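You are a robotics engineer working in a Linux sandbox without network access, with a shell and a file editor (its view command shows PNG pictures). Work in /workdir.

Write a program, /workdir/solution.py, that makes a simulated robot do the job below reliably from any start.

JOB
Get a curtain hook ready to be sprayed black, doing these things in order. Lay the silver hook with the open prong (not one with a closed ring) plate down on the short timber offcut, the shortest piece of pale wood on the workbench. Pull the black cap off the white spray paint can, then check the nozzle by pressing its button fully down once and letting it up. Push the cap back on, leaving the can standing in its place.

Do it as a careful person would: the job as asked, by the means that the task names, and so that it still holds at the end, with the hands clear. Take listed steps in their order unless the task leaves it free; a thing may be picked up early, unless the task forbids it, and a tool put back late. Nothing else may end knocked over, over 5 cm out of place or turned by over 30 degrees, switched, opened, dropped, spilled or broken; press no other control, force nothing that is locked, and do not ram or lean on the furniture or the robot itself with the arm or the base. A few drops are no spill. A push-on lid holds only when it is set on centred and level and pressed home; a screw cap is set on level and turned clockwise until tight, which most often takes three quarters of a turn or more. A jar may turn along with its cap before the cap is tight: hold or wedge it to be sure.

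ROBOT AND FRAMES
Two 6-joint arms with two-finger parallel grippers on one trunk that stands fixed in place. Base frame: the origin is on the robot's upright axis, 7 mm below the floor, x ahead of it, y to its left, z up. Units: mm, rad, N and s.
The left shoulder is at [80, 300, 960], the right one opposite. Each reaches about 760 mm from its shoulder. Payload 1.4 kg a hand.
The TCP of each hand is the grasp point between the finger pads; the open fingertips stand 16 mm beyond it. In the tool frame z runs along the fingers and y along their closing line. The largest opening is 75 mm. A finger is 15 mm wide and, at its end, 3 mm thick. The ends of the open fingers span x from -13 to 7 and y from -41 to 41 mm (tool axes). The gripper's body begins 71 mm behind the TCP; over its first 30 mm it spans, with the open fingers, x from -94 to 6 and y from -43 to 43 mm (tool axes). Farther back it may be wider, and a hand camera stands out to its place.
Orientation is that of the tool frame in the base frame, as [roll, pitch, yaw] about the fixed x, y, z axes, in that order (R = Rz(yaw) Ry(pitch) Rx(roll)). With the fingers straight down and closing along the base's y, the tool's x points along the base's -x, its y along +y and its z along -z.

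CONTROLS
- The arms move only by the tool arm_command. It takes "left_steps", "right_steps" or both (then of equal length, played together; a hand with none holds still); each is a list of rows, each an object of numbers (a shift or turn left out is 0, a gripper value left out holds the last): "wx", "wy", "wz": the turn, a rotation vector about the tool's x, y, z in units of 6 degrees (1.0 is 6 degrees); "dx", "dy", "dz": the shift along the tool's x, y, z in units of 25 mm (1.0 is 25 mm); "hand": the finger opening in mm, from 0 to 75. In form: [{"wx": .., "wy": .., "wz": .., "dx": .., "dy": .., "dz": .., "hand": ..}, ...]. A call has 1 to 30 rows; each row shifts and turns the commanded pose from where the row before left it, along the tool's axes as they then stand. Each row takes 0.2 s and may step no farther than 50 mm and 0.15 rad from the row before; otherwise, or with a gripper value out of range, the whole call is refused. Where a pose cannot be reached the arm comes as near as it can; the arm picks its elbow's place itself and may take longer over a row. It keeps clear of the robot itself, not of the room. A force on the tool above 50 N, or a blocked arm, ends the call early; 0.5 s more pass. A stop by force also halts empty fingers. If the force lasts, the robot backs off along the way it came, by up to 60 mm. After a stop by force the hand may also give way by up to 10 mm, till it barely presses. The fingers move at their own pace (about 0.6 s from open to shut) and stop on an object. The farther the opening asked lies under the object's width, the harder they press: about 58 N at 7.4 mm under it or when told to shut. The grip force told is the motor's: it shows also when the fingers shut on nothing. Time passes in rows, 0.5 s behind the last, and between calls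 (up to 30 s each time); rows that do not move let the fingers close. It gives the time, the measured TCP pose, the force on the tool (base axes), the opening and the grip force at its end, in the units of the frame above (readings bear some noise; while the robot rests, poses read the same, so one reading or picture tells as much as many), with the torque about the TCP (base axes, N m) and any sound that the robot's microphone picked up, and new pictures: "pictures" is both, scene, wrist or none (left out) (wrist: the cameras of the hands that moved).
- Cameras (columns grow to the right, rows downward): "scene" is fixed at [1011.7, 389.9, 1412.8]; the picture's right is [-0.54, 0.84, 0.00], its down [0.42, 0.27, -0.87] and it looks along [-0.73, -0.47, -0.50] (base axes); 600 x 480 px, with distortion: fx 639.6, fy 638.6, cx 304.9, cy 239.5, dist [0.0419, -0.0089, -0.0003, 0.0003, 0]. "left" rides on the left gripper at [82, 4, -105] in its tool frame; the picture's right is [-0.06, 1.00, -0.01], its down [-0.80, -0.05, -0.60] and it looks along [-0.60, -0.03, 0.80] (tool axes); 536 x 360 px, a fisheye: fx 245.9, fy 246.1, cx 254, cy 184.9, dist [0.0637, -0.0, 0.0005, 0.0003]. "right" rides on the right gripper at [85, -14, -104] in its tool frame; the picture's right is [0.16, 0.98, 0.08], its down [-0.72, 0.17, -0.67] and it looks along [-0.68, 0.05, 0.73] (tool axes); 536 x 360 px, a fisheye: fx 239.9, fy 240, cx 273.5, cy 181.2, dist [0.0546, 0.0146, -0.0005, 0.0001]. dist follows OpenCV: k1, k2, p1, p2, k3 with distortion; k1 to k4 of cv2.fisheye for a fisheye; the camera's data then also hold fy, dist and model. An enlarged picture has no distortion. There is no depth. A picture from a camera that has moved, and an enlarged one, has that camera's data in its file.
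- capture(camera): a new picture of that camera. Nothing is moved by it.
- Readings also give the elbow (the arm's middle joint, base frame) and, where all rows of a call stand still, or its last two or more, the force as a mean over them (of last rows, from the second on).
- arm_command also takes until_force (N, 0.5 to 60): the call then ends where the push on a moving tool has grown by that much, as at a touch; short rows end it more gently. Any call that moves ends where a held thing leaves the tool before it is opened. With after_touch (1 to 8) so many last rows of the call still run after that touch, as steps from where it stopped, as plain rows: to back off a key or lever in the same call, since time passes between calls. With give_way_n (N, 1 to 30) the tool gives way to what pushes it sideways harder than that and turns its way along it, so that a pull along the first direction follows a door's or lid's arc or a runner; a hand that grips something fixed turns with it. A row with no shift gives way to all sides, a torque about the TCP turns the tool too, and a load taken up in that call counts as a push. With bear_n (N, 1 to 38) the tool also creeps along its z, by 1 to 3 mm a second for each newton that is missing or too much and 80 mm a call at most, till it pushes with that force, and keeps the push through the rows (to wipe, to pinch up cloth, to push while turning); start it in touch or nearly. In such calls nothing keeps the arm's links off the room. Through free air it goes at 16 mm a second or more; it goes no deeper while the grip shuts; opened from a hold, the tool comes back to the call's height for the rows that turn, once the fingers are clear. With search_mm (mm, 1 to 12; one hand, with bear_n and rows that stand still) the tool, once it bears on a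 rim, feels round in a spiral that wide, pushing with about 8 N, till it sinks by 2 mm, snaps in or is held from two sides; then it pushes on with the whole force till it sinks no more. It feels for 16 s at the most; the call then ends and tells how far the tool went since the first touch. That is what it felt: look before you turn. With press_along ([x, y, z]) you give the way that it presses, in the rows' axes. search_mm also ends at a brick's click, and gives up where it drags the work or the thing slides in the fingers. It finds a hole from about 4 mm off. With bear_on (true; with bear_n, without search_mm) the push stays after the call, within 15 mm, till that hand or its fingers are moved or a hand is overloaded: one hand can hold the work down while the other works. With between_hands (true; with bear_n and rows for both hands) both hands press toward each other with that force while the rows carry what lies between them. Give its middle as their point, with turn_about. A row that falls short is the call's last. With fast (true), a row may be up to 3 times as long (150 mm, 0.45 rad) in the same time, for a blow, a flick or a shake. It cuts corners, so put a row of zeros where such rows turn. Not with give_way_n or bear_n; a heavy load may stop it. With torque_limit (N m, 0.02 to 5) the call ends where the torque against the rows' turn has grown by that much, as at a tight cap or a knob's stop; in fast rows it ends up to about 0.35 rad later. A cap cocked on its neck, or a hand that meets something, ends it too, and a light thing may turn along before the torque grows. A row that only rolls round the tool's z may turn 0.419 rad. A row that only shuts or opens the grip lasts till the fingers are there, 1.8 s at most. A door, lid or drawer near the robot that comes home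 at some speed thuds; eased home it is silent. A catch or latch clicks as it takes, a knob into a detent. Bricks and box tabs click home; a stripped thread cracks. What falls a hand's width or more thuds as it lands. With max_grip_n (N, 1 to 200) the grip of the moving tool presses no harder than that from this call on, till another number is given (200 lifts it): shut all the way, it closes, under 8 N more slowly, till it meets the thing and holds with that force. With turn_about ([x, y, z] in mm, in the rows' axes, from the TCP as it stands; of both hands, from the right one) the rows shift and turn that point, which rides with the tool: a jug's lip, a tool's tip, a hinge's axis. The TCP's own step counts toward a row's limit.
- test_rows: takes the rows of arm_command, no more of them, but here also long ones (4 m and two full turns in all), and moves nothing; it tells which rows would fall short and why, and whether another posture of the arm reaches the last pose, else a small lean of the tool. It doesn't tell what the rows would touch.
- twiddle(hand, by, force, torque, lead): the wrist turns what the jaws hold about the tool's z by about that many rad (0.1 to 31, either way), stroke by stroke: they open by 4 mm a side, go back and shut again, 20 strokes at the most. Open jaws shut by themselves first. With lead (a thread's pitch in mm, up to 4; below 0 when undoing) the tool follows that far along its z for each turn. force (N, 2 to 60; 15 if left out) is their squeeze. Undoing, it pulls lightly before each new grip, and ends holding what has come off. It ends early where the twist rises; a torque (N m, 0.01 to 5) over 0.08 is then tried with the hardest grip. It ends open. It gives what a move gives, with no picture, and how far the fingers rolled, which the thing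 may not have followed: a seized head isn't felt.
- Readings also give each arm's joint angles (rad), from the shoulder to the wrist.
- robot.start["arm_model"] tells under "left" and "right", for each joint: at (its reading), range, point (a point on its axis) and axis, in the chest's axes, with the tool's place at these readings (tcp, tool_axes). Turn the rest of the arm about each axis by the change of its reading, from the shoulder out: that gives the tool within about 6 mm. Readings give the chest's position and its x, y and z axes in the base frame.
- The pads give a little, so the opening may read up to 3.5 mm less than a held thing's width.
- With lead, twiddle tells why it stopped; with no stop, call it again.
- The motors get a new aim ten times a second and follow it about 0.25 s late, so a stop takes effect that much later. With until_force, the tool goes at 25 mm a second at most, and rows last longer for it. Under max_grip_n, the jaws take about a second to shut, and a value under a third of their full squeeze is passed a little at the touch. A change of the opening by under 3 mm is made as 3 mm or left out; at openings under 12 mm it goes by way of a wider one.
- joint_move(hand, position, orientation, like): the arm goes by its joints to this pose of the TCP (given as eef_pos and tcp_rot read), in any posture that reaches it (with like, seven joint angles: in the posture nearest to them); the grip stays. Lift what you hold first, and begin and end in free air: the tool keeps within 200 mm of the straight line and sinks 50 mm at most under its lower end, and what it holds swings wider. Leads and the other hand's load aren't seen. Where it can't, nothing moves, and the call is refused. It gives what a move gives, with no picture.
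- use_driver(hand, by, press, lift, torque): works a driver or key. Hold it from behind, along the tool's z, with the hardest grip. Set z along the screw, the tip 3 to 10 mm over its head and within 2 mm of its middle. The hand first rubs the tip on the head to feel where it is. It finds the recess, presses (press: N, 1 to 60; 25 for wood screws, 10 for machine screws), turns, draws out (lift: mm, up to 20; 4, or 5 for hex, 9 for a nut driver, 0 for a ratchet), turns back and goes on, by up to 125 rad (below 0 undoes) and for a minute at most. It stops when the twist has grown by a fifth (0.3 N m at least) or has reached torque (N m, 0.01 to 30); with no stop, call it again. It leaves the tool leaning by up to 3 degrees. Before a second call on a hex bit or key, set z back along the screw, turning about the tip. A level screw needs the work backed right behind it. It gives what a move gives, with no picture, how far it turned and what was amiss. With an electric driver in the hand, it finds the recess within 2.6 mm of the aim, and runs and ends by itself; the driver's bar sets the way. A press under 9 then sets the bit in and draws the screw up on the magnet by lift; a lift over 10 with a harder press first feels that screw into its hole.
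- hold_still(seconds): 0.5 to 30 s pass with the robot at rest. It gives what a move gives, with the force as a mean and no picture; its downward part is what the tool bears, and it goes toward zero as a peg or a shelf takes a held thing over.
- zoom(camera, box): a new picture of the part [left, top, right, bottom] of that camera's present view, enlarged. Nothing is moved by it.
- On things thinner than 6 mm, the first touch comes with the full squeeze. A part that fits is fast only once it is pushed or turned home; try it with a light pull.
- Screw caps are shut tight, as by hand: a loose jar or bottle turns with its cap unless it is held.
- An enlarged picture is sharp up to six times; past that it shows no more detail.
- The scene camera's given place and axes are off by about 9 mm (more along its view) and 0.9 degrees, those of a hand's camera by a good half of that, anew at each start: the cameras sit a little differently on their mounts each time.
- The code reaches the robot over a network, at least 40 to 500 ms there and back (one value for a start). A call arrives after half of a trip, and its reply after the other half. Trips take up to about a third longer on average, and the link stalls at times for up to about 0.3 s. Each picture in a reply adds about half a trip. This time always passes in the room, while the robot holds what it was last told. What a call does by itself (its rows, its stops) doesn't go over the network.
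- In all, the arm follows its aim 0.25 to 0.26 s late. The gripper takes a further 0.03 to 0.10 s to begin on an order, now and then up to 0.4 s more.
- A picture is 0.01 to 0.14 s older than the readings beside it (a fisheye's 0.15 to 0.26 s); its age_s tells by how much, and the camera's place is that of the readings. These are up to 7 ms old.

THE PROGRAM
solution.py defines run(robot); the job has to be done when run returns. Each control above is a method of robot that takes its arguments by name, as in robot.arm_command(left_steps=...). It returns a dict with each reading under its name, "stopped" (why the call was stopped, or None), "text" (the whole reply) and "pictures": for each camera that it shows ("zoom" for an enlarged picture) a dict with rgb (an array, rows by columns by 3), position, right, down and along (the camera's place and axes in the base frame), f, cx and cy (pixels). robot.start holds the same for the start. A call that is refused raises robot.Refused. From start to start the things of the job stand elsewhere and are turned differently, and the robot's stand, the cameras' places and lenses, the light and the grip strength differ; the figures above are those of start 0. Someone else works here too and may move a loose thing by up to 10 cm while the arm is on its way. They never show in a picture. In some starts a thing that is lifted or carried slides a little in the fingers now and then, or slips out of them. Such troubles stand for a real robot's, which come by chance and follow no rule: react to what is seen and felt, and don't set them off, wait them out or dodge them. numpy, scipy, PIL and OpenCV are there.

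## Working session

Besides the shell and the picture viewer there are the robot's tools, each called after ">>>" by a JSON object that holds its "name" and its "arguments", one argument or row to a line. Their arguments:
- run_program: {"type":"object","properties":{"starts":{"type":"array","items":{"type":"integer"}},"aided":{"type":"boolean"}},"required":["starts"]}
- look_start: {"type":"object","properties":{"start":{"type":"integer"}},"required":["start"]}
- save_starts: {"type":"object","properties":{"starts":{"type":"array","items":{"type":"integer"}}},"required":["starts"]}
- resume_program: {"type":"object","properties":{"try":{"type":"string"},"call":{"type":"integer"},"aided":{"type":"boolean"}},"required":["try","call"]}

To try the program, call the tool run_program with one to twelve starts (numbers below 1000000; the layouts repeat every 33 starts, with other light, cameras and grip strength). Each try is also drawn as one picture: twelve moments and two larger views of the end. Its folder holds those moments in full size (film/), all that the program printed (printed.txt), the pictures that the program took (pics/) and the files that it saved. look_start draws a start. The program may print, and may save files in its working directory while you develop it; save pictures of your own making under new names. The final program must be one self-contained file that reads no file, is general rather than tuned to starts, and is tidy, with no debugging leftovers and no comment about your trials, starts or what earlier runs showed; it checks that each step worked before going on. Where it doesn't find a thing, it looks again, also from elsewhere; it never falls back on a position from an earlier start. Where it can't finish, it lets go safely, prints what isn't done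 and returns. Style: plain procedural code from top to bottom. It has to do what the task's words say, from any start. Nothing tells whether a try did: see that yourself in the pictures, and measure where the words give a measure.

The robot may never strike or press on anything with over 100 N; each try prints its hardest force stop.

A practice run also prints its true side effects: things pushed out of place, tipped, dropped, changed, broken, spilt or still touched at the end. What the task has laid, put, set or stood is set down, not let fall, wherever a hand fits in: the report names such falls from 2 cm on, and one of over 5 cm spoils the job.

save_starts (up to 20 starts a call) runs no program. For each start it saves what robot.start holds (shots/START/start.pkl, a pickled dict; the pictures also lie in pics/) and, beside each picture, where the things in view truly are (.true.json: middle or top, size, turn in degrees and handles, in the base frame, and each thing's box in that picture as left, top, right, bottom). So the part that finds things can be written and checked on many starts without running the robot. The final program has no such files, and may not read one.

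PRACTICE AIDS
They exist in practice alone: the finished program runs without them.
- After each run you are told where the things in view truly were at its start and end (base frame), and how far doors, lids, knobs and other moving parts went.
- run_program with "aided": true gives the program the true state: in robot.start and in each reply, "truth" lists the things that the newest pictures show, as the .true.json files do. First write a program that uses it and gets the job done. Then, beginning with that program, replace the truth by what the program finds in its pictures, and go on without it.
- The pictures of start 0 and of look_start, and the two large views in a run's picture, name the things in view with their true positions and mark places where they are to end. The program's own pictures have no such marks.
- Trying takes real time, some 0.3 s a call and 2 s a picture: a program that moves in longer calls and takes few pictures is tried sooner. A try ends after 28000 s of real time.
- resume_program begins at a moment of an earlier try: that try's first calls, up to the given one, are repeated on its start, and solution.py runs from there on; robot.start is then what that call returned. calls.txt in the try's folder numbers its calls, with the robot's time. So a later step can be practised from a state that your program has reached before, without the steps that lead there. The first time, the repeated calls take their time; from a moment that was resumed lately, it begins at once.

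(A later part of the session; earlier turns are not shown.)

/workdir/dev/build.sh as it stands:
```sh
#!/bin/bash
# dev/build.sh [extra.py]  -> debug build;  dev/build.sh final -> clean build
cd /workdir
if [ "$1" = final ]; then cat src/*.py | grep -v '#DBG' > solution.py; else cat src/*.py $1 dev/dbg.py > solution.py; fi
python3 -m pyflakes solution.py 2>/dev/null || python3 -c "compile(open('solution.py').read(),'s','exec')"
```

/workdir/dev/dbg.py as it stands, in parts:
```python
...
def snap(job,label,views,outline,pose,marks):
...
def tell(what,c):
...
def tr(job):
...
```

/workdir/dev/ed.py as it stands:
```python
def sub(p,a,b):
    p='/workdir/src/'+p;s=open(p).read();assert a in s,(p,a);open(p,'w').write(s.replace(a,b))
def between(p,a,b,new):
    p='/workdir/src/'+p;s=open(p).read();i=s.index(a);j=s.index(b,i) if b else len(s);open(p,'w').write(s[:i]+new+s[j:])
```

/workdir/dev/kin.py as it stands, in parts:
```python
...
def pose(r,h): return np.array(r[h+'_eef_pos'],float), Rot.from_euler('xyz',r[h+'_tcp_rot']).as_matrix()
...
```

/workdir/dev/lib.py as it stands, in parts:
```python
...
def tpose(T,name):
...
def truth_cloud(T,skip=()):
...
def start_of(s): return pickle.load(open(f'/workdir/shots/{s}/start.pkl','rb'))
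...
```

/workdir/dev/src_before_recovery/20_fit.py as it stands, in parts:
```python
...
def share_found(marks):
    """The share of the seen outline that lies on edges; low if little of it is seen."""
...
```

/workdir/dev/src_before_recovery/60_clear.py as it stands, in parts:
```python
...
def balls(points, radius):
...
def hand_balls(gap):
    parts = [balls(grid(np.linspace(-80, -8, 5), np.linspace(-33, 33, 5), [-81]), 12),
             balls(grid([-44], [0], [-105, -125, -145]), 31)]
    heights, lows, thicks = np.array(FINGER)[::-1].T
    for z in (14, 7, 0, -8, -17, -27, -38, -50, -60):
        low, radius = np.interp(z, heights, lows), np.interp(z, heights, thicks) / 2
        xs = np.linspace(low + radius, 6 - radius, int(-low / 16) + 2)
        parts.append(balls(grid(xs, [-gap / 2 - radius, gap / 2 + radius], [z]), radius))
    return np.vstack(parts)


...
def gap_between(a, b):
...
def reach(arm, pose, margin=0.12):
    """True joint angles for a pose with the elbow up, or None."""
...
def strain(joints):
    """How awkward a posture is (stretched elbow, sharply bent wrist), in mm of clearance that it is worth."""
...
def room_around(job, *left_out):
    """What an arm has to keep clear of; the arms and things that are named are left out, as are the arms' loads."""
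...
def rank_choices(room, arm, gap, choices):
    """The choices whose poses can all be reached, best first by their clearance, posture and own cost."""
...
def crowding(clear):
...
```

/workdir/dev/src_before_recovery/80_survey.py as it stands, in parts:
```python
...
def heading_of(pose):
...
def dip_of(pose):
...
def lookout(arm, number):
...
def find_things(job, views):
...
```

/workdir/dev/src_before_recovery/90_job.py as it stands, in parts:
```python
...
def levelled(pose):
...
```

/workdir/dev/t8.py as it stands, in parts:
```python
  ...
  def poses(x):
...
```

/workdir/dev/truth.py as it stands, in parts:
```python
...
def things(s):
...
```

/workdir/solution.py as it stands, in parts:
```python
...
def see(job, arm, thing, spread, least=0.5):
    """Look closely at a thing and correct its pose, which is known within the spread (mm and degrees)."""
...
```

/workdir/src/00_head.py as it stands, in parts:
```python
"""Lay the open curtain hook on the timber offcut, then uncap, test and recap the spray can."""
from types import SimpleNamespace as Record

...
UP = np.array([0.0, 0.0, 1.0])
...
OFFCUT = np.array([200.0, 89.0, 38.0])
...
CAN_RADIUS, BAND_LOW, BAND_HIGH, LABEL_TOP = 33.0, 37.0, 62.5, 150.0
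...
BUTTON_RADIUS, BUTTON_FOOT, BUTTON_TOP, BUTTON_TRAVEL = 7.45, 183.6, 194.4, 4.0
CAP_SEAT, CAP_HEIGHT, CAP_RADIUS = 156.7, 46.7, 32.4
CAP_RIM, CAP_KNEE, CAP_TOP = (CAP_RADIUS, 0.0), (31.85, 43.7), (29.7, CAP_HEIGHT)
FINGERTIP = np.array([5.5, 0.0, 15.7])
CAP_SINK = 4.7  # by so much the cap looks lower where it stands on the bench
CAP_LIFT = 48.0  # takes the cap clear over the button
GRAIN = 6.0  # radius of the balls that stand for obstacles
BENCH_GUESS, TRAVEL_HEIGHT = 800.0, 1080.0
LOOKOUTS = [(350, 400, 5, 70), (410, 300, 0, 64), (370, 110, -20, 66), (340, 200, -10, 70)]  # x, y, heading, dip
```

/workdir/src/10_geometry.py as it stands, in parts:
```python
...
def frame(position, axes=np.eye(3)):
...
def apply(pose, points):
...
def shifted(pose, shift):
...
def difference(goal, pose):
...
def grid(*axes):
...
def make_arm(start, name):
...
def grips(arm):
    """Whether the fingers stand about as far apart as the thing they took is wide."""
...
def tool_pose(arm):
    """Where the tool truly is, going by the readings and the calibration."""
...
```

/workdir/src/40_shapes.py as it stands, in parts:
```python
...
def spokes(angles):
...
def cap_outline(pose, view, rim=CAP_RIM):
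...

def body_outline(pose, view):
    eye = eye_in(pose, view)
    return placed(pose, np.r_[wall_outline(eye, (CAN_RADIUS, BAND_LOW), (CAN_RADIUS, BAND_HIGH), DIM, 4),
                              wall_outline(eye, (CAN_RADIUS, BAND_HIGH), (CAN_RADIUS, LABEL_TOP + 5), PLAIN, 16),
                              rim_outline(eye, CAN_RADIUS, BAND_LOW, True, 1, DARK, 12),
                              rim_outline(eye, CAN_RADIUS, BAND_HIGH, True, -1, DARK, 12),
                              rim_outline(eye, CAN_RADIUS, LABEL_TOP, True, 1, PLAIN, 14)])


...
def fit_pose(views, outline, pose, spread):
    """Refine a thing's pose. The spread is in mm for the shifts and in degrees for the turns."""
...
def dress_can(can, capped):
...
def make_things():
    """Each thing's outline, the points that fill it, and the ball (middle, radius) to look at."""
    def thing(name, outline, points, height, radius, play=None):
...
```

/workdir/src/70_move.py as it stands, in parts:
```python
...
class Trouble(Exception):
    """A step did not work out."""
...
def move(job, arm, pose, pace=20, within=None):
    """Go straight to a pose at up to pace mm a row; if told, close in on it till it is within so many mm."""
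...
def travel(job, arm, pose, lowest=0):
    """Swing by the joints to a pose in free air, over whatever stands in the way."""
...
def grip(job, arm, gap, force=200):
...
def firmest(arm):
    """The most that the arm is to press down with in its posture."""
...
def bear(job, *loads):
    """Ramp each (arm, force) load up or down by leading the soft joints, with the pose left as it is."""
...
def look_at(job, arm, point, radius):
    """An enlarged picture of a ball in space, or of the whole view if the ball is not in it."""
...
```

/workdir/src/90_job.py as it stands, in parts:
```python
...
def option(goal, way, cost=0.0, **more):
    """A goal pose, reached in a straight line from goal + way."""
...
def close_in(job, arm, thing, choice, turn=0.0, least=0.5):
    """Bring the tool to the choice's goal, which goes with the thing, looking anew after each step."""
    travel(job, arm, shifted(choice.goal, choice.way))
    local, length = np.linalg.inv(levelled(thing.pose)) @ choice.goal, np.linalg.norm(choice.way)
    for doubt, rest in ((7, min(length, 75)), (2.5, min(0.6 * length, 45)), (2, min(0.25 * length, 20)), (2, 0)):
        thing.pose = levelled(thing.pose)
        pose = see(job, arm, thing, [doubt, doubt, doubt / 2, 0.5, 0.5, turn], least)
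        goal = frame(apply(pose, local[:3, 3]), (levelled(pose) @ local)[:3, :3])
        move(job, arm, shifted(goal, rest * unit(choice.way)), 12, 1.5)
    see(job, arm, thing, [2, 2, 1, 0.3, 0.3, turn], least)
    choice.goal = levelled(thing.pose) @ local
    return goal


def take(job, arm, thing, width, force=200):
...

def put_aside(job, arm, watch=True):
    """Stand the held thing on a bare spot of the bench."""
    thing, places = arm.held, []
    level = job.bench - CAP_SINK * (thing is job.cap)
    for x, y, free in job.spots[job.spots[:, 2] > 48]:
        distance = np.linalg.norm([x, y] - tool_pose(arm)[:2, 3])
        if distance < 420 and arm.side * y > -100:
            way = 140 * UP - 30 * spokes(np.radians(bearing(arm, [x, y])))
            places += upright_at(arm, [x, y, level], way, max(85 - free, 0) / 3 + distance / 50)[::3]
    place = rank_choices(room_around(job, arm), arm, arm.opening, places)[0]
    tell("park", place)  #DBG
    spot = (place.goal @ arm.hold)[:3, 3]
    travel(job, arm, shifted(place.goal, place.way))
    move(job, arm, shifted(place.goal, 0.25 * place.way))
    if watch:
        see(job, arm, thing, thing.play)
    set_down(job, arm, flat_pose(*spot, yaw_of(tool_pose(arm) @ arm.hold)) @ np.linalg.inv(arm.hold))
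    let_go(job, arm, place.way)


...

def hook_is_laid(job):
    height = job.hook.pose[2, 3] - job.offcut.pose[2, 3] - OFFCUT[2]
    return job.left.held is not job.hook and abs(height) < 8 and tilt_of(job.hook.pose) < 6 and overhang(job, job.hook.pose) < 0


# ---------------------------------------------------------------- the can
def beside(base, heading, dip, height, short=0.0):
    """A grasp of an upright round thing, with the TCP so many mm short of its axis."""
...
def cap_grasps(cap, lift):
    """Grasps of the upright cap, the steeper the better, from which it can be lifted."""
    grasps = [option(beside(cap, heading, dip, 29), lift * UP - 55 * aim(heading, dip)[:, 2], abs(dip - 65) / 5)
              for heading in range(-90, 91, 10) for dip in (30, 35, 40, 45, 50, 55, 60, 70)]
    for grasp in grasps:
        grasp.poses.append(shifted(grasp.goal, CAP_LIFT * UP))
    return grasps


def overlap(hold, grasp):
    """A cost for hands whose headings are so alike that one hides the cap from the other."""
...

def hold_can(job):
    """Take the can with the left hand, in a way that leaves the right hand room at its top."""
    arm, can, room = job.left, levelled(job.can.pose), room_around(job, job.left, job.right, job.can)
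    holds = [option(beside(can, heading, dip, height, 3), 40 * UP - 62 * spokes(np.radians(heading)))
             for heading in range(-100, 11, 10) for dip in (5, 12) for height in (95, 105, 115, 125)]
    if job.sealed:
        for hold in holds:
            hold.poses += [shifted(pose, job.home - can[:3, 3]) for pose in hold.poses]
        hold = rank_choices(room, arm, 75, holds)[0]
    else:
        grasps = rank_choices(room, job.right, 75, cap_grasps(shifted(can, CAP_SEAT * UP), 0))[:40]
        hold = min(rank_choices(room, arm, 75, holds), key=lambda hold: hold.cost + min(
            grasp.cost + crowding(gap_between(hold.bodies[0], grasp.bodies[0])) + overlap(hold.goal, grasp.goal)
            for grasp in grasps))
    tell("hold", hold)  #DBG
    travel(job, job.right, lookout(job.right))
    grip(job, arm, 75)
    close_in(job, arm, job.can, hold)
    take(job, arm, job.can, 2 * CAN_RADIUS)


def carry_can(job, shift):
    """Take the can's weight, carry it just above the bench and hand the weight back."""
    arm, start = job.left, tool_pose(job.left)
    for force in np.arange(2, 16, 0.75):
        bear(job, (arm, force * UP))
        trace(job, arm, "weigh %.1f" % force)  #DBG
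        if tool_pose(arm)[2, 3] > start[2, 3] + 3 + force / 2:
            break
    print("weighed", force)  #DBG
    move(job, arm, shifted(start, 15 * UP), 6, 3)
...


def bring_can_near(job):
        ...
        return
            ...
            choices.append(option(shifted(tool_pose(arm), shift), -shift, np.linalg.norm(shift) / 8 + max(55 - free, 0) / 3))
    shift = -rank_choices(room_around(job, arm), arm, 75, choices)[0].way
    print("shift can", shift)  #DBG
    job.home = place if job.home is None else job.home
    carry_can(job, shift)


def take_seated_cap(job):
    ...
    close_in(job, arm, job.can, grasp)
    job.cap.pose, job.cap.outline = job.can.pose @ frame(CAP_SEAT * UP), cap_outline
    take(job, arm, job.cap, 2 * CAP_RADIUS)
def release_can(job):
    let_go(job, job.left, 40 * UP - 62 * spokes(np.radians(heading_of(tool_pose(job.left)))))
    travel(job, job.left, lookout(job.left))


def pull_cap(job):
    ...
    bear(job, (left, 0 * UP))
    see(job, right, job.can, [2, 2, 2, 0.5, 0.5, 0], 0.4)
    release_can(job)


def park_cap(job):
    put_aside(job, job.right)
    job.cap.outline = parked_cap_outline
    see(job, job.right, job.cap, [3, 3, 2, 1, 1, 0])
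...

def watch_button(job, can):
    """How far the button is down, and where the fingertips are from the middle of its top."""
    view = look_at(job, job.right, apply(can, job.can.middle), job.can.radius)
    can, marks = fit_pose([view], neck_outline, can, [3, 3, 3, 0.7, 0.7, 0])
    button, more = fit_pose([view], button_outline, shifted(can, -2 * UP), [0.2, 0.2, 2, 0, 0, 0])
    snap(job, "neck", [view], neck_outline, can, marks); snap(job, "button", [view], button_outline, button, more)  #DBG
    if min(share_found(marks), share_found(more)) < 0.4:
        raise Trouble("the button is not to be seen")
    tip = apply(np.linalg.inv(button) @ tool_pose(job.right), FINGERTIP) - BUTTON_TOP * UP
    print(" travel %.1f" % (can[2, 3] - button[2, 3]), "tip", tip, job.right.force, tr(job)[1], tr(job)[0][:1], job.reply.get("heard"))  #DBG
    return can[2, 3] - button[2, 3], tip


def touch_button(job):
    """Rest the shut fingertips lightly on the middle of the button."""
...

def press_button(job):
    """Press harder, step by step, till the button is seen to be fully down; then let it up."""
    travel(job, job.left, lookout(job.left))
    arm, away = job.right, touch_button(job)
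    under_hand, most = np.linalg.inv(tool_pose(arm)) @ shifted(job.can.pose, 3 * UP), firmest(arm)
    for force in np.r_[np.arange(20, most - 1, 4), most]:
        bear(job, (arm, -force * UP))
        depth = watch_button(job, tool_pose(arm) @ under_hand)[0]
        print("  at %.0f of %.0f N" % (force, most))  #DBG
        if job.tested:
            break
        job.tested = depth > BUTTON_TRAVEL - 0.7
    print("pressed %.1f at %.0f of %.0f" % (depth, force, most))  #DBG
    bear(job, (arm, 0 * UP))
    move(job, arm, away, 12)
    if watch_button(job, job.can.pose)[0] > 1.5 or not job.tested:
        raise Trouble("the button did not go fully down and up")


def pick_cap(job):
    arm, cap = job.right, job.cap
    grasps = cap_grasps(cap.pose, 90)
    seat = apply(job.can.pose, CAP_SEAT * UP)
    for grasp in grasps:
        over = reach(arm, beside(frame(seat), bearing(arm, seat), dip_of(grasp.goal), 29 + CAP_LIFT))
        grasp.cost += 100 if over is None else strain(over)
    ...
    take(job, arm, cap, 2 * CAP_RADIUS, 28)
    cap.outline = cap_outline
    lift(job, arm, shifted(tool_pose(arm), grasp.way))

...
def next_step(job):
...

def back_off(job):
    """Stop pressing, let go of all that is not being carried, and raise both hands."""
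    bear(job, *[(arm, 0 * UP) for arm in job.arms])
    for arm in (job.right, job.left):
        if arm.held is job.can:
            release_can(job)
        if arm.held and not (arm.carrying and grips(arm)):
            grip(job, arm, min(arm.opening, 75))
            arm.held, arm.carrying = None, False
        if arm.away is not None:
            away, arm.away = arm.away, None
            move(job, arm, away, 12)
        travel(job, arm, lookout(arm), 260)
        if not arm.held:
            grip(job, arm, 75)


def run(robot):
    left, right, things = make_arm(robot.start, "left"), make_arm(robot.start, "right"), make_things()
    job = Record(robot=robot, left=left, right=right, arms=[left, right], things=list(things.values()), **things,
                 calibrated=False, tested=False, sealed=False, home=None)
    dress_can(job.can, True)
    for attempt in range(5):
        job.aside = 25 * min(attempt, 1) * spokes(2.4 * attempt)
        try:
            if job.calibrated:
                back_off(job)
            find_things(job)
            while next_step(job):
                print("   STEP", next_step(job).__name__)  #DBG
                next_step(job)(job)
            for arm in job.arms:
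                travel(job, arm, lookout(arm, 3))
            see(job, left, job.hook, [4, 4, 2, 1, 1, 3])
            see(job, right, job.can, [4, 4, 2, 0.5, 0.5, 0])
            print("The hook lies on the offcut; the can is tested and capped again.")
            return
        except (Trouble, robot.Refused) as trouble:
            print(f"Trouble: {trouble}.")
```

```bash
cd /workdir/dev && cp -r ../src src_run025 && python3 - <<'EOF'
from ed import *
sub('40_shapes.py','''def body_outline(pose, view):''','''def held_cap_outline(pose, view):
    """The cap, squeezed to the opening of the fingers."""
    rows, across = cap_outline(pose, view), view.pose[:3, :3] @ view.arm.mount[1, :3]
    rows[:, :3] -= max(1 - view.gap / CAP_WIDTH, 0) * np.outer((rows[:, :3] - pose[:3, 3]) @ across, across)
    return rows


def body_outline(pose, view):''')
sub('00_head.py','CAP_SEAT, CAP_HEIGHT, CAP_RADIUS = 156.7, 46.7, 32.4','CAP_SEAT, CAP_HEIGHT, CAP_RADIUS, CAP_WIDTH = 156.7, 46.7, 32.4, 66.0')
sub('60_clear.py','''        parts.append(balls(grid(xs, [-gap / 2 - radius, gap / 2 + radius], [z]), radius))
''','''        parts.append(balls(grid(xs, sides * (gap / 2 + radius), [z]), radius))
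        if radius > 4:
            parts.append(balls(grid([low + 2, 4], sides * (gap / 2 + 2 * radius - 2), [z]), 2))
''')
sub('60_clear.py','''    parts = [balls(grid(np.linspace(-80, -8, 5), np.linspace(-33, 33, 5), [-81]), 12),
''','''    """The gripper's body, its motor and the fingers, with small balls along their edges."""
    sides = np.array([-1, 1])
    parts = [balls(grid(np.linspace(-80, -8, 5), np.linspace(-33, 33, 5), [-81]), 12),
             balls(grid([-92, 4], np.linspace(-1, 1, 11) * (gap / 2 + 24), [-72]), 2),
''')
between('90_job.py','def hold_can(job):','def carry_can(job, shift):','''def choose_hold(job):
    """A hold of the can for the left hand that leaves the right hand room at its top."""
    arm, can, room = job.left, levelled(job.can.pose), room_around(job, job.left, job.right, job.can)
    holds = [option(beside(can, heading, dip, height, 4), 40 * UP - 62 * spokes(np.radians(heading)))
             for heading in range(-100, 11, 10) for dip in (5, 12) for height in (95, 105, 115, 125)]
    for hold in holds:
        hold.poses.append(shifted(hold.poses[-1], 80 * UP))
    if job.sealed:
        for hold in holds:
            hold.poses += [shifted(pose, job.home - can[:3, 3]) for pose in hold.poses]
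        return rank_choices(room, arm, 75, holds)[0]
    grasps = rank_choices(room, job.right, 75, cap_grasps(shifted(can, CAP_SEAT * UP), 0))[:60]
    return min(rank_choices(room, arm, 75, holds), key=lambda hold: hold.cost + min(
        grasp.cost + 2 * crowding(gap_between(hold.bodies[0], grasp.bodies[0])) + overlap(hold.goal, grasp.goal)
        for grasp in grasps))


def hold_can(job):
    arm, hold = job.left, choose_hold(job)
    tell("hold", hold)  #DBG
    travel(job, job.right, lookout(job.right))
    grip(job, arm, 75)
    travel(job, arm, shifted(hold.goal, hold.way + 80 * UP))
    see(job, arm, job.can, [7, 7, 4, 0.5, 0.5, 0], 0.4)
    close_in(job, arm, job.can, hold)
    take(job, arm, job.can, 2 * CAN_RADIUS)


''')
EOF
cat > t42.py <<'EOF'
from lib import *
import time
def fake(s):
    st=start_of(s);T=things(s)
    left,right,th=make_arm(st,'left'),make_arm(st,'right'),make_things()
    job=Record(left=left,right=right,arms=[left,right],things=list(th.values()),**th,sealed=False,home=None)
    dress_can(job.can,True)
    job.can.pose=tpose(T,'spray paint can');job.offcut.pose=tpose(T,'timber offcut');job.bench=job.can.pose[2,3]
    job.hook.pose=shifted(job.offcut.pose,38*UP)
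    job.clutter=truth_cloud(T,('spray paint can','timber offcut','open hook','spray can cap','spray button'))
    job.edges=np.array([[-1,0,330.]])
    return job
if __name__=='__main__':
  for s in range(int(sys.argv[1]),33,2):
    job=fake(s);t=time.time()
    h=choose_hold(job);job.left.joints=reach(job.left,h.goal);job.left.gap=65
    G=cap_grasps(shifted(job.can.pose,CAP_SEAT*UP),0)
    for g in G: g.cost+=overlap(h.goal,g.goal)
    g=rank_choices(room_around(job,job.right,job.can),job.right,75,G)[0]
    print(s,job.can.pose[:2,3],'hold z %.0f h %.0f d %.0f clear %.0f'%(h.goal[2,3]-job.bench,heading_of(h.goal),dip_of(h.goal),h.clear),'| grasp h %.0f d %.0f clear %.0f hands %.0f'%(heading_of(g.goal),dip_of(g.goal),g.clear,gap_between(h.bodies[0],g.bodies[0])),'%.1fs'%(time.time()-t),flush=True)
EOF
(python3 t42.py 0 > o0.txt 2>&1 & python3 t42.py 1 > o1.txt 2>&1; wait); cat o0.txt o1.txt | sort -n
```

```text
0 [ 550. -151.] hold z 105 h -30 d 5 clear 10 | grasp h 50 d 50 clear 11 hands 12 3.0s
1 [ 593. -194.] hold z 105 h -60 d 5 clear 13 | grasp h 30 d 50 clear 13 hands 14 2.9s
2 [ 534. -165.] hold z 115 h -60 d 5 clear 18 | grasp h 30 d 60 clear 11 hands 12 2.9s
3 [493. -97.] hold z 105 h -20 d 5 clear 13 | grasp h 70 d 55 clear 15 hands 15 3.0s
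4 [ 525. -185.] hold z 105 h -70 d 5 clear 12 | grasp h 20 d 60 clear 16 hands 16 3.0s
5 [ 543. -188.] hold z 105 h -40 d 5 clear 17 | grasp h 50 d 55 clear 15 hands 15 3.4s
6 [470. -58.] hold z 105 h -50 d 5 clear 14 | grasp h 40 d 60 clear 16 hands 16 3.2s
7 [ 650. -119.] hold z 95 h -40 d 5 clear 5 | grasp h 40 d 30 clear 9 hands 9 2.3s
8 [484. -78.] hold z 105 h -50 d 5 clear 8 | grasp h 40 d 60 clear 16 hands 16 3.1s
9 [560. -69.] hold z 115 h -90 d 5 clear 17 | grasp h 40 d 45 clear 8 hands 12 2.8s
10 [ 431. -124.] hold z 115 h -70 d 5 clear 21 | grasp h 30 d 70 clear 12 hands 14 3.2s
11 [491. -81.] hold z 105 h -20 d 5 clear 14 | grasp h 70 d 55 clear 15 hands 15 3.0s
12 [ 556. -262.] hold z 115 h -60 d 5 clear 14 | grasp h 30 d 55 clear 10 hands 11 2.6s
13 [ 477. -168.] hold z 105 h -70 d 5 clear 13 | grasp h 20 d 60 clear 16 hands 16 3.2s
14 [ 533. -161.] hold z 105 h -90 d 5 clear 11 | grasp h -0 d 60 clear 16 hands 16 3.4s
15 [484. -88.] hold z 105 h -40 d 5 clear 14 | grasp h 50 d 60 clear 16 hands 16 2.9s
16 [ 426. -225.] hold z 115 h -50 d 5 clear 21 | grasp h 50 d 70 clear 12 hands 14 3.3s
17 [ 454. -130.] hold z 105 h -20 d 5 clear 14 | grasp h 70 d 60 clear 16 hands 16 2.7s
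18 [ 441. -105.] hold z 115 h -70 d 5 clear 18 | grasp h 20 d 60 clear 12 hands 12 2.9s
19 [513. -97.] hold z 115 h -40 d 5 clear 21 | grasp h 50 d 55 clear 10 hands 11 3.3s
20 [ 413. -103.] hold z 115 h -60 d 5 clear 16 | grasp h 40 d 70 clear 12 hands 14 3.3s
21 [ 489. -118.] hold z 105 h -70 d 5 clear 14 | grasp h 20 d 60 clear 16 hands 16 3.0s
22 [ 460. -170.] hold z 105 h -40 d 5 clear 13 | grasp h 50 d 60 clear 16 hands 16 3.1s
23 [ 444. -123.] hold z 115 h -70 d 5 clear 17 | grasp h 20 d 60 clear 11 hands 12 3.2s
24 [461. -46.] hold z 105 h -60 d 5 clear 17 | grasp h 30 d 60 clear 16 hands 16 3.0s
25 [ 416. -127.] hold z 115 h -50 d 5 clear 20 | grasp h 50 d 70 clear 12 hands 14 3.5s
26 [ 547. -135.] hold z 115 h -90 d 5 clear 20 | grasp h -0 d 55 clear 10 hands 11 2.6s
27 [ 532. -215.] hold z 105 h -50 d 5 clear 8 | grasp h 40 d 60 clear 16 hands 16 2.7s
28 [486. -69.] hold z 115 h -20 d 5 clear 16 | grasp h 70 d 55 clear 10 hands 11 2.8s
29 [ 504. -106.] hold z 105 h -60 d 5 clear 10 | grasp h 30 d 60 clear 16 hands 16 3.0s
30 [ 520. -147.] hold z 115 h -50 d 5 clear 19 | grasp h 40 d 60 clear 11 hands 12 2.7s
31 [ 531. -137.] hold z 105 h -60 d 5 clear 14 | grasp h 30 d 55 clear 15 hands 15 3.1s
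32 [ 434. -107.] hold z 115 h -50 d 5 clear 22 | grasp h 40 d 60 clear 12 hands 12 2.8s
```

```bash
cd /workdir/dev && cat > t43.py <<'EOF'
from t42 import *
job=fake(28);can=job.can.pose;H=hand_balls(75);H2=hand_balls(65)
W=lambda P,H:balls(apply(P,H[:,:3]),H[:,3])
for z in (105,115,125):
  for dip in (45,60):
    print(z,dip,[(d,int(gap_between(W(beside(can,0,5,z,4),H2),W(beside(can,d,dip,29),H)))) for d in range(0,181,10)])
for s in (28,2,12,20):
    job=fake(s);can=job.can.pose
    f=lambda q:None if q is None else int(strain(q))
    print(s,'L',[(h,f(reach(job.left,beside(can,h,5,115,4)))) for h in range(-130,-50,10)])
    for d in (45,60,70): print('  R',d,[(h,f(reach(job.right,beside(can,h,d,186)))) for h in range(40,130,10)])
EOF
sed -i 's/W(beside(can,d,dip,29),H)/W(beside(can,d,dip,185.7),H)/' t43.py; python3 t43.py
```

```text
105 45 [(0, 17), (10, 11), (20, 7), (30, 7), (40, 9), (50, 6), (60, 5), (70, 6), (80, 8), (90, 9), (100, 7), (110, 8), (120, 11), (130, 10), (140, 9), (150, 8), (160, 10), (170, 14), (180, 18)]
105 60 [(0, 27), (10, 20), (20, 14), (30, 11), (40, 9), (50, 8), (60, 10), (70, 10), (80, 11), (90, 15), (100, 13), (110, 11), (120, 12), (130, 11), (140, 8), (150, 9), (160, 10), (170, 13), (180, 17)]
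115 45 [(0, 10), (10, 5), (20, 0), (30, 2), (40, 2), (50, 2), (60, 2), (70, 3), (80, 4), (90, 3), (100, 0), (110, 4), (120, 6), (130, 7), (140, 5), (150, 5), (160, 6), (170, 8), (180, 13)]
115 60 [(0, 21), (10, 14), (20, 8), (30, 6), (40, 4), (50, 6), (60, 4), (70, 6), (80, 8), (90, 11), (100, 7), (110, 7), (120, 7), (130, 7), (140, 5), (150, 4), (160, 4), (170, 7), (180, 12)]
125 45 [(0, 3), (10, -2), (20, -6), (30, 0), (40, -2), (50, -3), (60, -2), (70, -1), (80, -1), (90, -4), (100, -4), (110, 0), (120, 3), (130, 3), (140, 3), (150, 0), (160, 0), (170, 3), (180, 7)]
125 60 [(0, 15), (10, 9), (20, 3), (30, 1), (40, 0), (50, 1), (60, 1), (70, 3), (80, 4), (90, 8), (100, 2), (110, 2), (120, 4), (130, 3), (140, 2), (150, 0), (160, 1), (170, 1), (180, 6)]
28 L [(-130, None), (-120, None), (-110, None), (-100, 9), (-90, 6), (-80, 3), (-70, 0), (-60, 0)]
  R 45 [(40, 0), (50, 0), (60, 0), (70, 0), (80, 0), (90, 0), (100, None), (110, None), (120, None)]
  R 60 [(40, 0), (50, 0), (60, 0), (70, 0), (80, 0), (90, 6), (100, None), (110, None), (120, None)]
  R 70 [(40, 2), (50, 4), (60, 7), (70, None), (80, None), (90, None), (100, None), (110, None), (120, None)]
2 L [(-130, None), (-120, None), (-110, None), (-100, 7), (-90, 4), (-80, 1), (-70, 0), (-60, 0)]
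  R 45 [(40, 0), (50, 0), (60, 0), (70, 0), (80, 0), (90, None), (100, None), (110, None), (120, None)]
  R 60 [(40, 0), (50, 0), (60, 0), (70, 5), (80, None), (90, None), (100, None), (110, None), (120, None)]
  R 70 [(40, None), (50, None), (60, None), (70, None), (80, None), (90, None), (100, None), (110, None), (120, None)]
12 L [(-130, None), (-120, None), (-110, None), (-100, None), (-90, None), (-80, None), (-70, 3), (-60, 0)]
  R 45 [(40, 0), (50, 0), (60, 0), (70, 2), (80, None), (90, None), (100, None), (110, None), (120, None)]
  R 60 [(40, 0), (50, 0), (60, 8), (70, None), (80, None), (90, None), (100, None), (110, None), (120, None)]
  R 70 [(40, None), (50, None), (60, None), (70, None), (80, None), (90, None), (100, None), (110, None), (120, None)]
20 L [(-130, None), (-120, None), (-110, 9), (-100, 7), (-90, 4), (-80, 0), (-70, 0), (-60, 0)]
  R 45 [(40, 0), (50, 0), (60, 0), (70, 0), (80, 0), (90, 0), (100, 1), (110, None), (120, None)]
  R 60 [(40, 0), (50, 0), (60, 0), (70, 0), (80, 0), (90, 0), (100, 1), (110, None), (120, None)]
  R 70 [(40, 0), (50, 0), (60, 0), (70, 0), (80, 0), (90, 1), (100, 3), (110, None), (120, None)]
```

```bash
cd /workdir/dev && python3 - <<'EOF'
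from ed import *
f='90_job.py'
sub(f,'beside(can, heading, dip, height, 4), 40 * UP - 62 *','beside(can, heading, dip, height, 7), 40 * UP - 60 *')
sub(f,'40 * UP - 62 *','40 * UP - 60 *')
sub(f,'for dip in (5, 12) for height in (95, 105, 115, 125)]','for dip in (5, 10) for height in (96, 104, 112, 120)]')
sub(f,'beside(cap, heading, dip, 29)','beside(cap, heading, dip, CAP_GRASP)')
sub(f,'29 + CAP_LIFT','CAP_GRASP + CAP_LIFT')
sub('00_head.py','CAP_LIFT = 48.0','CAP_GRASP = 33.0  # height of the TCP over the cap\'s rim\nCAP_LIFT = 48.0')
EOF
(python3 t42.py 0 > o0.txt 2>&1 & python3 t42.py 1 > o1.txt 2>&1; wait); cat o0.txt o1.txt | sort -n | cut -d']' -f2 | awk '{printf "%s z%s h%s d%s c%s | h%s d%s c%s hh%s;  ", NR-1,$3,$5,$7,$9,$13,$15,$17,$19; if(NR%3==0)print ""}'
```

```text
0 z104 h-30 d5 c9 | h50 d50 c15 hh16;  1 z112 h-70 d5 c20 | h10 d50 c12 hh12;  2 z112 h-60 d5 c15 | h30 d55 c15 hh16;  
3 z104 h-20 d5 c12 | h70 d55 c19 hh20;  4 z112 h-60 d5 c19 | h30 d60 c16 hh17;  5 z104 h-40 d5 c16 | h50 d50 c17 hh19;  
6 z112 h-50 d5 c21 | h40 d60 c16 hh17;  7 z120 h-70 d5 c14 | h50 d30 c8 hh10;  8 z120 h-50 d5 c23 | h40 d60 c13 hh14;  
9 z112 h-90 d5 c14 | h40 d45 c12 hh16;  10 z120 h-70 d5 c26 | h20 d60 c13 hh14;  11 z112 h-20 d5 c21 | h70 d55 c15 hh16;  
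12 z120 h-60 d5 c19 | h30 d55 c10 hh14;  13 z112 h-70 d5 c20 | h20 d60 c16 hh17;  14 z104 h-40 d5 c10 | h50 d55 c19 hh20;  
15 z112 h-30 d5 c21 | h60 d60 c17 hh17;  16 z112 h-50 d5 c18 | h40 d60 c17 hh17;  17 z112 h-20 d5 c21 | h70 d60 c17 hh17;  
18 z120 h-70 d5 c23 | h20 d60 c13 hh14;  19 z112 h-40 d5 c18 | h50 d55 c15 hh16;  20 z120 h-60 d5 c21 | h30 d60 c13 hh14;  
21 z112 h-70 d5 c21 | h20 d60 c16 hh17;  22 z112 h-30 d5 c20 | h60 d60 c17 hh17;  23 z120 h-70 d5 c22 | h20 d60 c13 hh14;  
24 z104 h-60 d5 c16 | h30 d60 c19 hh20;  25 z120 h-50 d5 c25 | h40 d60 c13 hh14;  26 z112 h-90 d5 c17 | h-0 d55 c15 hh16;  
27 z120 h-40 d5 c23 | h40 d60 c10 hh11;  28 z120 h-20 d5 c21 | h70 d55 c10 hh14;  29 z112 h-60 d5 c17 | h30 d60 c17 hh17;  
30 z112 h-50 d5 c16 | h40 d60 c17 hh17;  31 z112 h-50 d5 c21 | h40 d55 c15 hh16;  32 z112 h-60 d5 c19 | h30 d60 c16 hh17;  
```

```bash
cd /workdir/dev && python3 - <<'EOF'
from ed import *
f='90_job.py'
sub(f,'''    see(job, arm, thing, [2, 2, 1, 0.3, 0.3, turn], least)
    choice.goal = levelled(thing.pose) @ local
''','''    see(job, arm, thing, [2, 2, 1, 0.3, 0.3, turn], least)
    if np.linalg.norm(difference(goal, tool_pose(arm))[:3]) > 7:
        raise Trouble(f"the {arm.name} hand does not get to the {thing.name}")
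    choice.goal = levelled(thing.pose) @ local
''')
sub(f,'''    travel(job, arm, shifted(hold.goal, hold.way + 80 * UP))
    see(job, arm, job.can, [7, 7, 4, 0.5, 0.5, 0], 0.4)
''','''    travel(job, arm, shifted(hold.goal, hold.way + 80 * UP))
    before = job.can.pose[:3, 3]
    hold.goal = shifted(hold.goal, see(job, arm, job.can, [7, 7, 4, 0.5, 0.5, 0], 0.4)[:3, 3] - before)
''')
sub(f,'def put_aside(job, arm, watch=True):','def put_aside(job, arm):')
sub(f,'''    if watch:
        see(job, arm, thing, thing.play)
''','''    with suppress(Trouble):
        see(job, arm, thing, thing.play)
''')
sub('00_head.py','from types import','from contextlib import suppress\nfrom types import')
sub(f,'''    shift = -rank_choices(room_around(job, arm), arm, 75, choices)[0].way
''','''    try:
        shift = -rank_choices(room_around(job, arm), arm, 75, choices)[0].way
    except Trouble:
        return
''')
sub(f,'job.can.pose @ frame(CAP_SEAT * UP), cap_outline','job.can.pose @ frame(CAP_SEAT * UP), held_cap_outline')
sub(f,'    cap.outline = cap_outline\n','    cap.outline = held_cap_outline\n')
sub(f,'''    see(job, right, job.can, [2, 2, 2, 0.5, 0.5, 0], 0.4)
    release_can(job)
''','''    see(job, right, job.can, [2, 2, 2, 0.5, 0.5, 0], 0.4)
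    travel(job, right, lookout(right))
    release_can(job)
''')
between(f,'def watch_button(job, can):','def touch_button(job):','''def watch_button(job, can):
    """How far the button is down, and where the fingertips are from the middle of its top (NaN if unseen)."""
    view = look_at(job, job.right, apply(can, job.can.middle), job.can.radius)
    can, marks = fit_pose([view], neck_outline, can, [3, 3, 3, 0.7, 0.7, 0])
    button, more = fit_pose([view], button_outline, shifted(can, -2 * UP), [0.2, 0.2, 2, 0, 0, 0])
    snap(job, "neck", [view], neck_outline, can, marks); snap(job, "button", [view], button_outline, button, more)  #DBG
    if min(share_found(marks), share_found(more)) < 0.4:
        return np.nan, np.full(3, np.nan)
    tip = apply(np.linalg.inv(button) @ tool_pose(job.right), FINGERTIP) - BUTTON_TOP * UP
    print(" travel %.1f" % (can[2, 3] - button[2, 3]), "tip", tip, job.right.force, tr(job)[1], tr(job)[0][:1], job.reply.get("heard"))  #DBG
    return can[2, 3] - button[2, 3], tip


''')
between(f,'def press_button(job):','def pick_cap(job):','''def press_button(job):
    """Press harder, step by step, till the button is seen to be fully down, and one step more; then let it up."""
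    travel(job, job.left, lookout(job.left))
    arm, away, down = job.right, touch_button(job), False
    under_hand, most = np.linalg.inv(tool_pose(arm)) @ shifted(job.can.pose, 3 * UP), firmest(arm)
    for force in np.r_[np.arange(20, most - 1, 4), most]:
        bear(job, (arm, -force * UP))
        if down:
            break
        depth, tip = watch_button(job, tool_pose(arm) @ under_hand)
        print("  at %.0f of %.0f N" % (force, most))  #DBG
        if np.linalg.norm(tip) > BUTTON_RADIUS + 2 or arm.force[2] < 0.4 * force:
            raise Trouble("the fingertips slid off the button")
        job.tested = down = depth > BUTTON_TRAVEL - 0.7
    print("pressed %.1f at %.0f of %.0f" % (depth, force, most))  #DBG
    job.tested = True
    bear(job, (arm, 0 * UP))
    move(job, arm, away, 12)
    if not (down and watch_button(job, job.can.pose)[0] < 1.5):
        print("The button was pressed, but it was not seen to go fully down and up again.")


''')
between(f,'def back_off(job):',None,'''def back_off(job):
    """Stop pressing, let go of all that is not being carried, and raise both hands."""
    bear(job, *[(arm, 0 * UP) for arm in job.arms])
    for arm in (job.right, job.left):
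        if arm.held is job.can:
            release_can(job)
        if arm.held and not (arm.carrying and grips(arm)):
            grip(job, arm, min(arm.opening, 75))
            arm.held, arm.carrying = None, False
        if arm.away is not None:
            away, arm.away = arm.away, None
            move(job, arm, away, 12)
    for arm in sorted(job.arms, key=lambda arm: -tool_pose(arm)[2, 3]):
        travel(job, arm, lookout(arm), 260)
        if not arm.held:
            grip(job, arm, 75)


def check_loads(job):
    """See how each carried thing sits in the fingers; put down one that cannot be made out, to take it anew."""
    for arm in job.arms:
        if arm.held:
            try:
                see(job, arm, arm.held, arm.held.play)
            except Trouble:
                put_aside(job, arm)
                travel(job, arm, lookout(arm))


def do_job(job):
    if job.calibrated:
        back_off(job)
        check_loads(job)
    find_things(job)
    while next_step(job):
        print("   STEP", next_step(job).__name__)  #DBG
        next_step(job)(job)
    for arm in job.arms:
        travel(job, arm, lookout(arm, 3))
    see(job, job.left, job.offcut, [4, 4, 2, 0.5, 0.5, 2])
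    see(job, job.left, job.hook, [4, 4, 2, 1, 1, 3], 0.4)
    see(job, job.right, job.can, [4, 4, 2, 0.5, 0.5, 0])
    if not hook_is_laid(job):
        raise Trouble("the hook does not lie on the offcut")


def give_up(job):
    for action in (back_off, put_loads_down, back_off) if job.calibrated else ():
        with suppress(Trouble, job.robot.Refused):
            action(job)
    steps = [("laying the hook", hook_is_laid(job)), ("testing the nozzle", job.tested),
             ("pushing the cap on", job.sealed), ("putting the can back", job.home is None)]
    print("Not done:", ", ".join(step for step, done in steps if not done) or "the last check")


def put_loads_down(job):
    for arm in job.arms:
        if arm.held:
            put_aside(job, arm)


def run(robot):
    left, right, things = make_arm(robot.start, "left"), make_arm(robot.start, "right"), make_things()
    job = Record(robot=robot, left=left, right=right, arms=[left, right], things=list(things.values()), **things,
                 calibrated=False, tested=False, sealed=False, home=None)
    dress_can(job.can, True)
    for attempt in range(ATTEMPTS):
        job.aside = 25 * min(attempt, 1) * spokes(2.4 * attempt)
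        try:
            do_job(job)
            print("The hook lies on the offcut; the can is tested and capped again.")
            return
        except (Trouble, robot.Refused) as trouble:
            print(f"Trouble: {trouble}.")
    give_up(job)
''')
sub(f,'''def hook_is_laid(job):
    height = job.hook.pose[2, 3] - job.offcut.pose[2, 3] - OFFCUT[2]
    return job.left.held is not job.hook and abs(height) < 8 and''','''def hook_is_laid(job):
    if job.hook.pose is None or job.offcut.pose is None or job.left.held is job.hook:
        return False
    height = job.hook.pose[2, 3] - job.offcut.pose[2, 3] - OFFCUT[2]
    return abs(height) < 10 and''')
sub('00_head.py','BENCH_GUESS, TRAVEL_HEIGHT','ATTEMPTS = 8\nBENCH_GUESS, TRAVEL_HEIGHT')
EOF
cd /workdir; grep -h -B1 "  at " runs/02[45]*/trace.txt | grep -v '^--' | paste - - | sed 's/\[(.*)\]//' | awk 'NR<=30'; dev/build.sh
```

```text
 travel 3.9 tip [-0.4  0.   0.3] [-0.5 -0.8 18.4] 4.0  click	  at 20 of 41 N
 travel 3.9 tip [-0.5  0.   0.3] [-3.2 -1.2 19.8] 4.0  None	  at 24 of 41 N
 travel 2.0 tip [ 1.5 -0.   0.3] [-3.   0.  14.8] 2.2  click	  at 20 of 34 N
 travel 3.2 tip [ 1.4 -0.   0.4] [-2.8 -0.6 17.7] 3.1  None	  at 24 of 34 N
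 travel 4.0 tip [ 1.3 -0.   0.4] [ 1.4 -0.2 24.2] 4.0  None	  at 28 of 34 N
 travel 4.0 tip [ 1.3 -0.   0.3] [ 1.7  0.2 27.1] 4.0  None	  at 32 of 34 N
 travel 2.3 tip [ 1.  -0.2  0.4] [-2.3  0.  15.9] 2.3  click	  at 20 of 34 N
 travel 3.4 tip [ 0.9 -0.2  0.4] [-4.5 -1.6 18.6] 3.4  None	  at 24 of 34 N
 travel 4.0 tip [ 0.9 -0.2  0.3] [-1.   0.  23.5] 4.0  None	  at 28 of 34 N
 travel 3.2 tip [0.  0.7 0.2] [ 0.6  0.9 16.5] 3.4  click	  at 20 of 42 N
 travel 3.7 tip [0.  0.6 0.2] [-1.7  0.3 19.2] 4.0  None	  at 24 of 42 N
 travel 3.8 tip [-0.   0.6  0.2] [-2.5 -0.7 21.5] 4.0  None	  at 28 of 42 N
 travel 2.5 tip [1.1 0.  0.7] [ 1.9  0.7 18.6] 2.6  click	  at 20 of 42 N
 travel 3.4 tip [ 1.1 -0.   0.7] [-1.7 -0.9 19.6] 3.4  None	  at 24 of 42 N
 travel 3.9 tip [ 1.  -0.   0.7] [ 0.7  1.3 24.8] 4.0  None	  at 28 of 42 N
 travel 3.7 tip [-1.4  0.2  1.6] [ 2.5 -0.8 19.6] 3.3  click	  at 20 of 31 N
 travel 3.9 tip [-1.5  0.2  1.1] [-0.3  0.3 20.9] 4.0  None	  at 24 of 31 N
 travel 3.4 tip [-0.6 -0.8  0.5] [ 1.7 -0.4 19.4] 3.4  click	  at 20 of 35 N
 travel 4.0 tip [-0.6 -0.8  0.5] [ 2.3  0.  23.2] 4.0  None	  at 24 of 35 N
 travel 2.5 tip [-0.1  0.4  0.2] [-4.2 -1.7 15.3] 2.5  click	  at 20 of 38 N
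 travel 3.3 tip [-0.1  0.3  0.1] [ 0.   0.4 18.9] 3.6  None	  at 24 of 38 N
 travel 4.0 tip [-0.2  0.3  0.2] [ 0.3 -0.1 24.9] 4.0  None	  at 28 of 38 N
 travel 4.0 tip [-0.2  0.3  0.2] [-2.5 -1.5 26. ] 4.0  None	  at 32 of 38 N
 travel 3.0 tip [ 0.7  0.7 -0. ] [ 0.8  0.6 18. ] 3.2  click	  at 20 of 38 N
 travel 3.9 tip [0.7 0.7 0. ] [-2.7 -2.1 19.2] 3.9  None	  at 24 of 38 N
 travel 4.0 tip [0.6 0.7 0.1] [ 1.3  1.2 25.1] 4.0  None	  at 28 of 38 N
```

```bash
cd /workdir/dev && python3 - <<'EOF'
from ed import *
f='90_job.py'
sub(f,'''tool_pose(job.left)))))
    travel(job, job.left, lookout(job.left))
''','''tool_pose(job.left)))))
''')
sub(f,'''def park_cap(job):
''','''def park_cap(job):
    travel(job, job.left, lookout(job.left))
''')
sub(f,'''    travel(job, job.left, lookout(job.left))
    arm, away, down''','''    arm, away, down''')
sub(f,'''def touch_button(job):
    """Rest the shut fingertips lightly on the middle of the button."""
''','''def touch_button(job):
    """Rest the shut fingertips lightly on the middle of the button."""
    travel(job, job.left, lookout(job.left))
''')
EOF
cd /workdir; dev/build.sh
```

```text
(no output)
```

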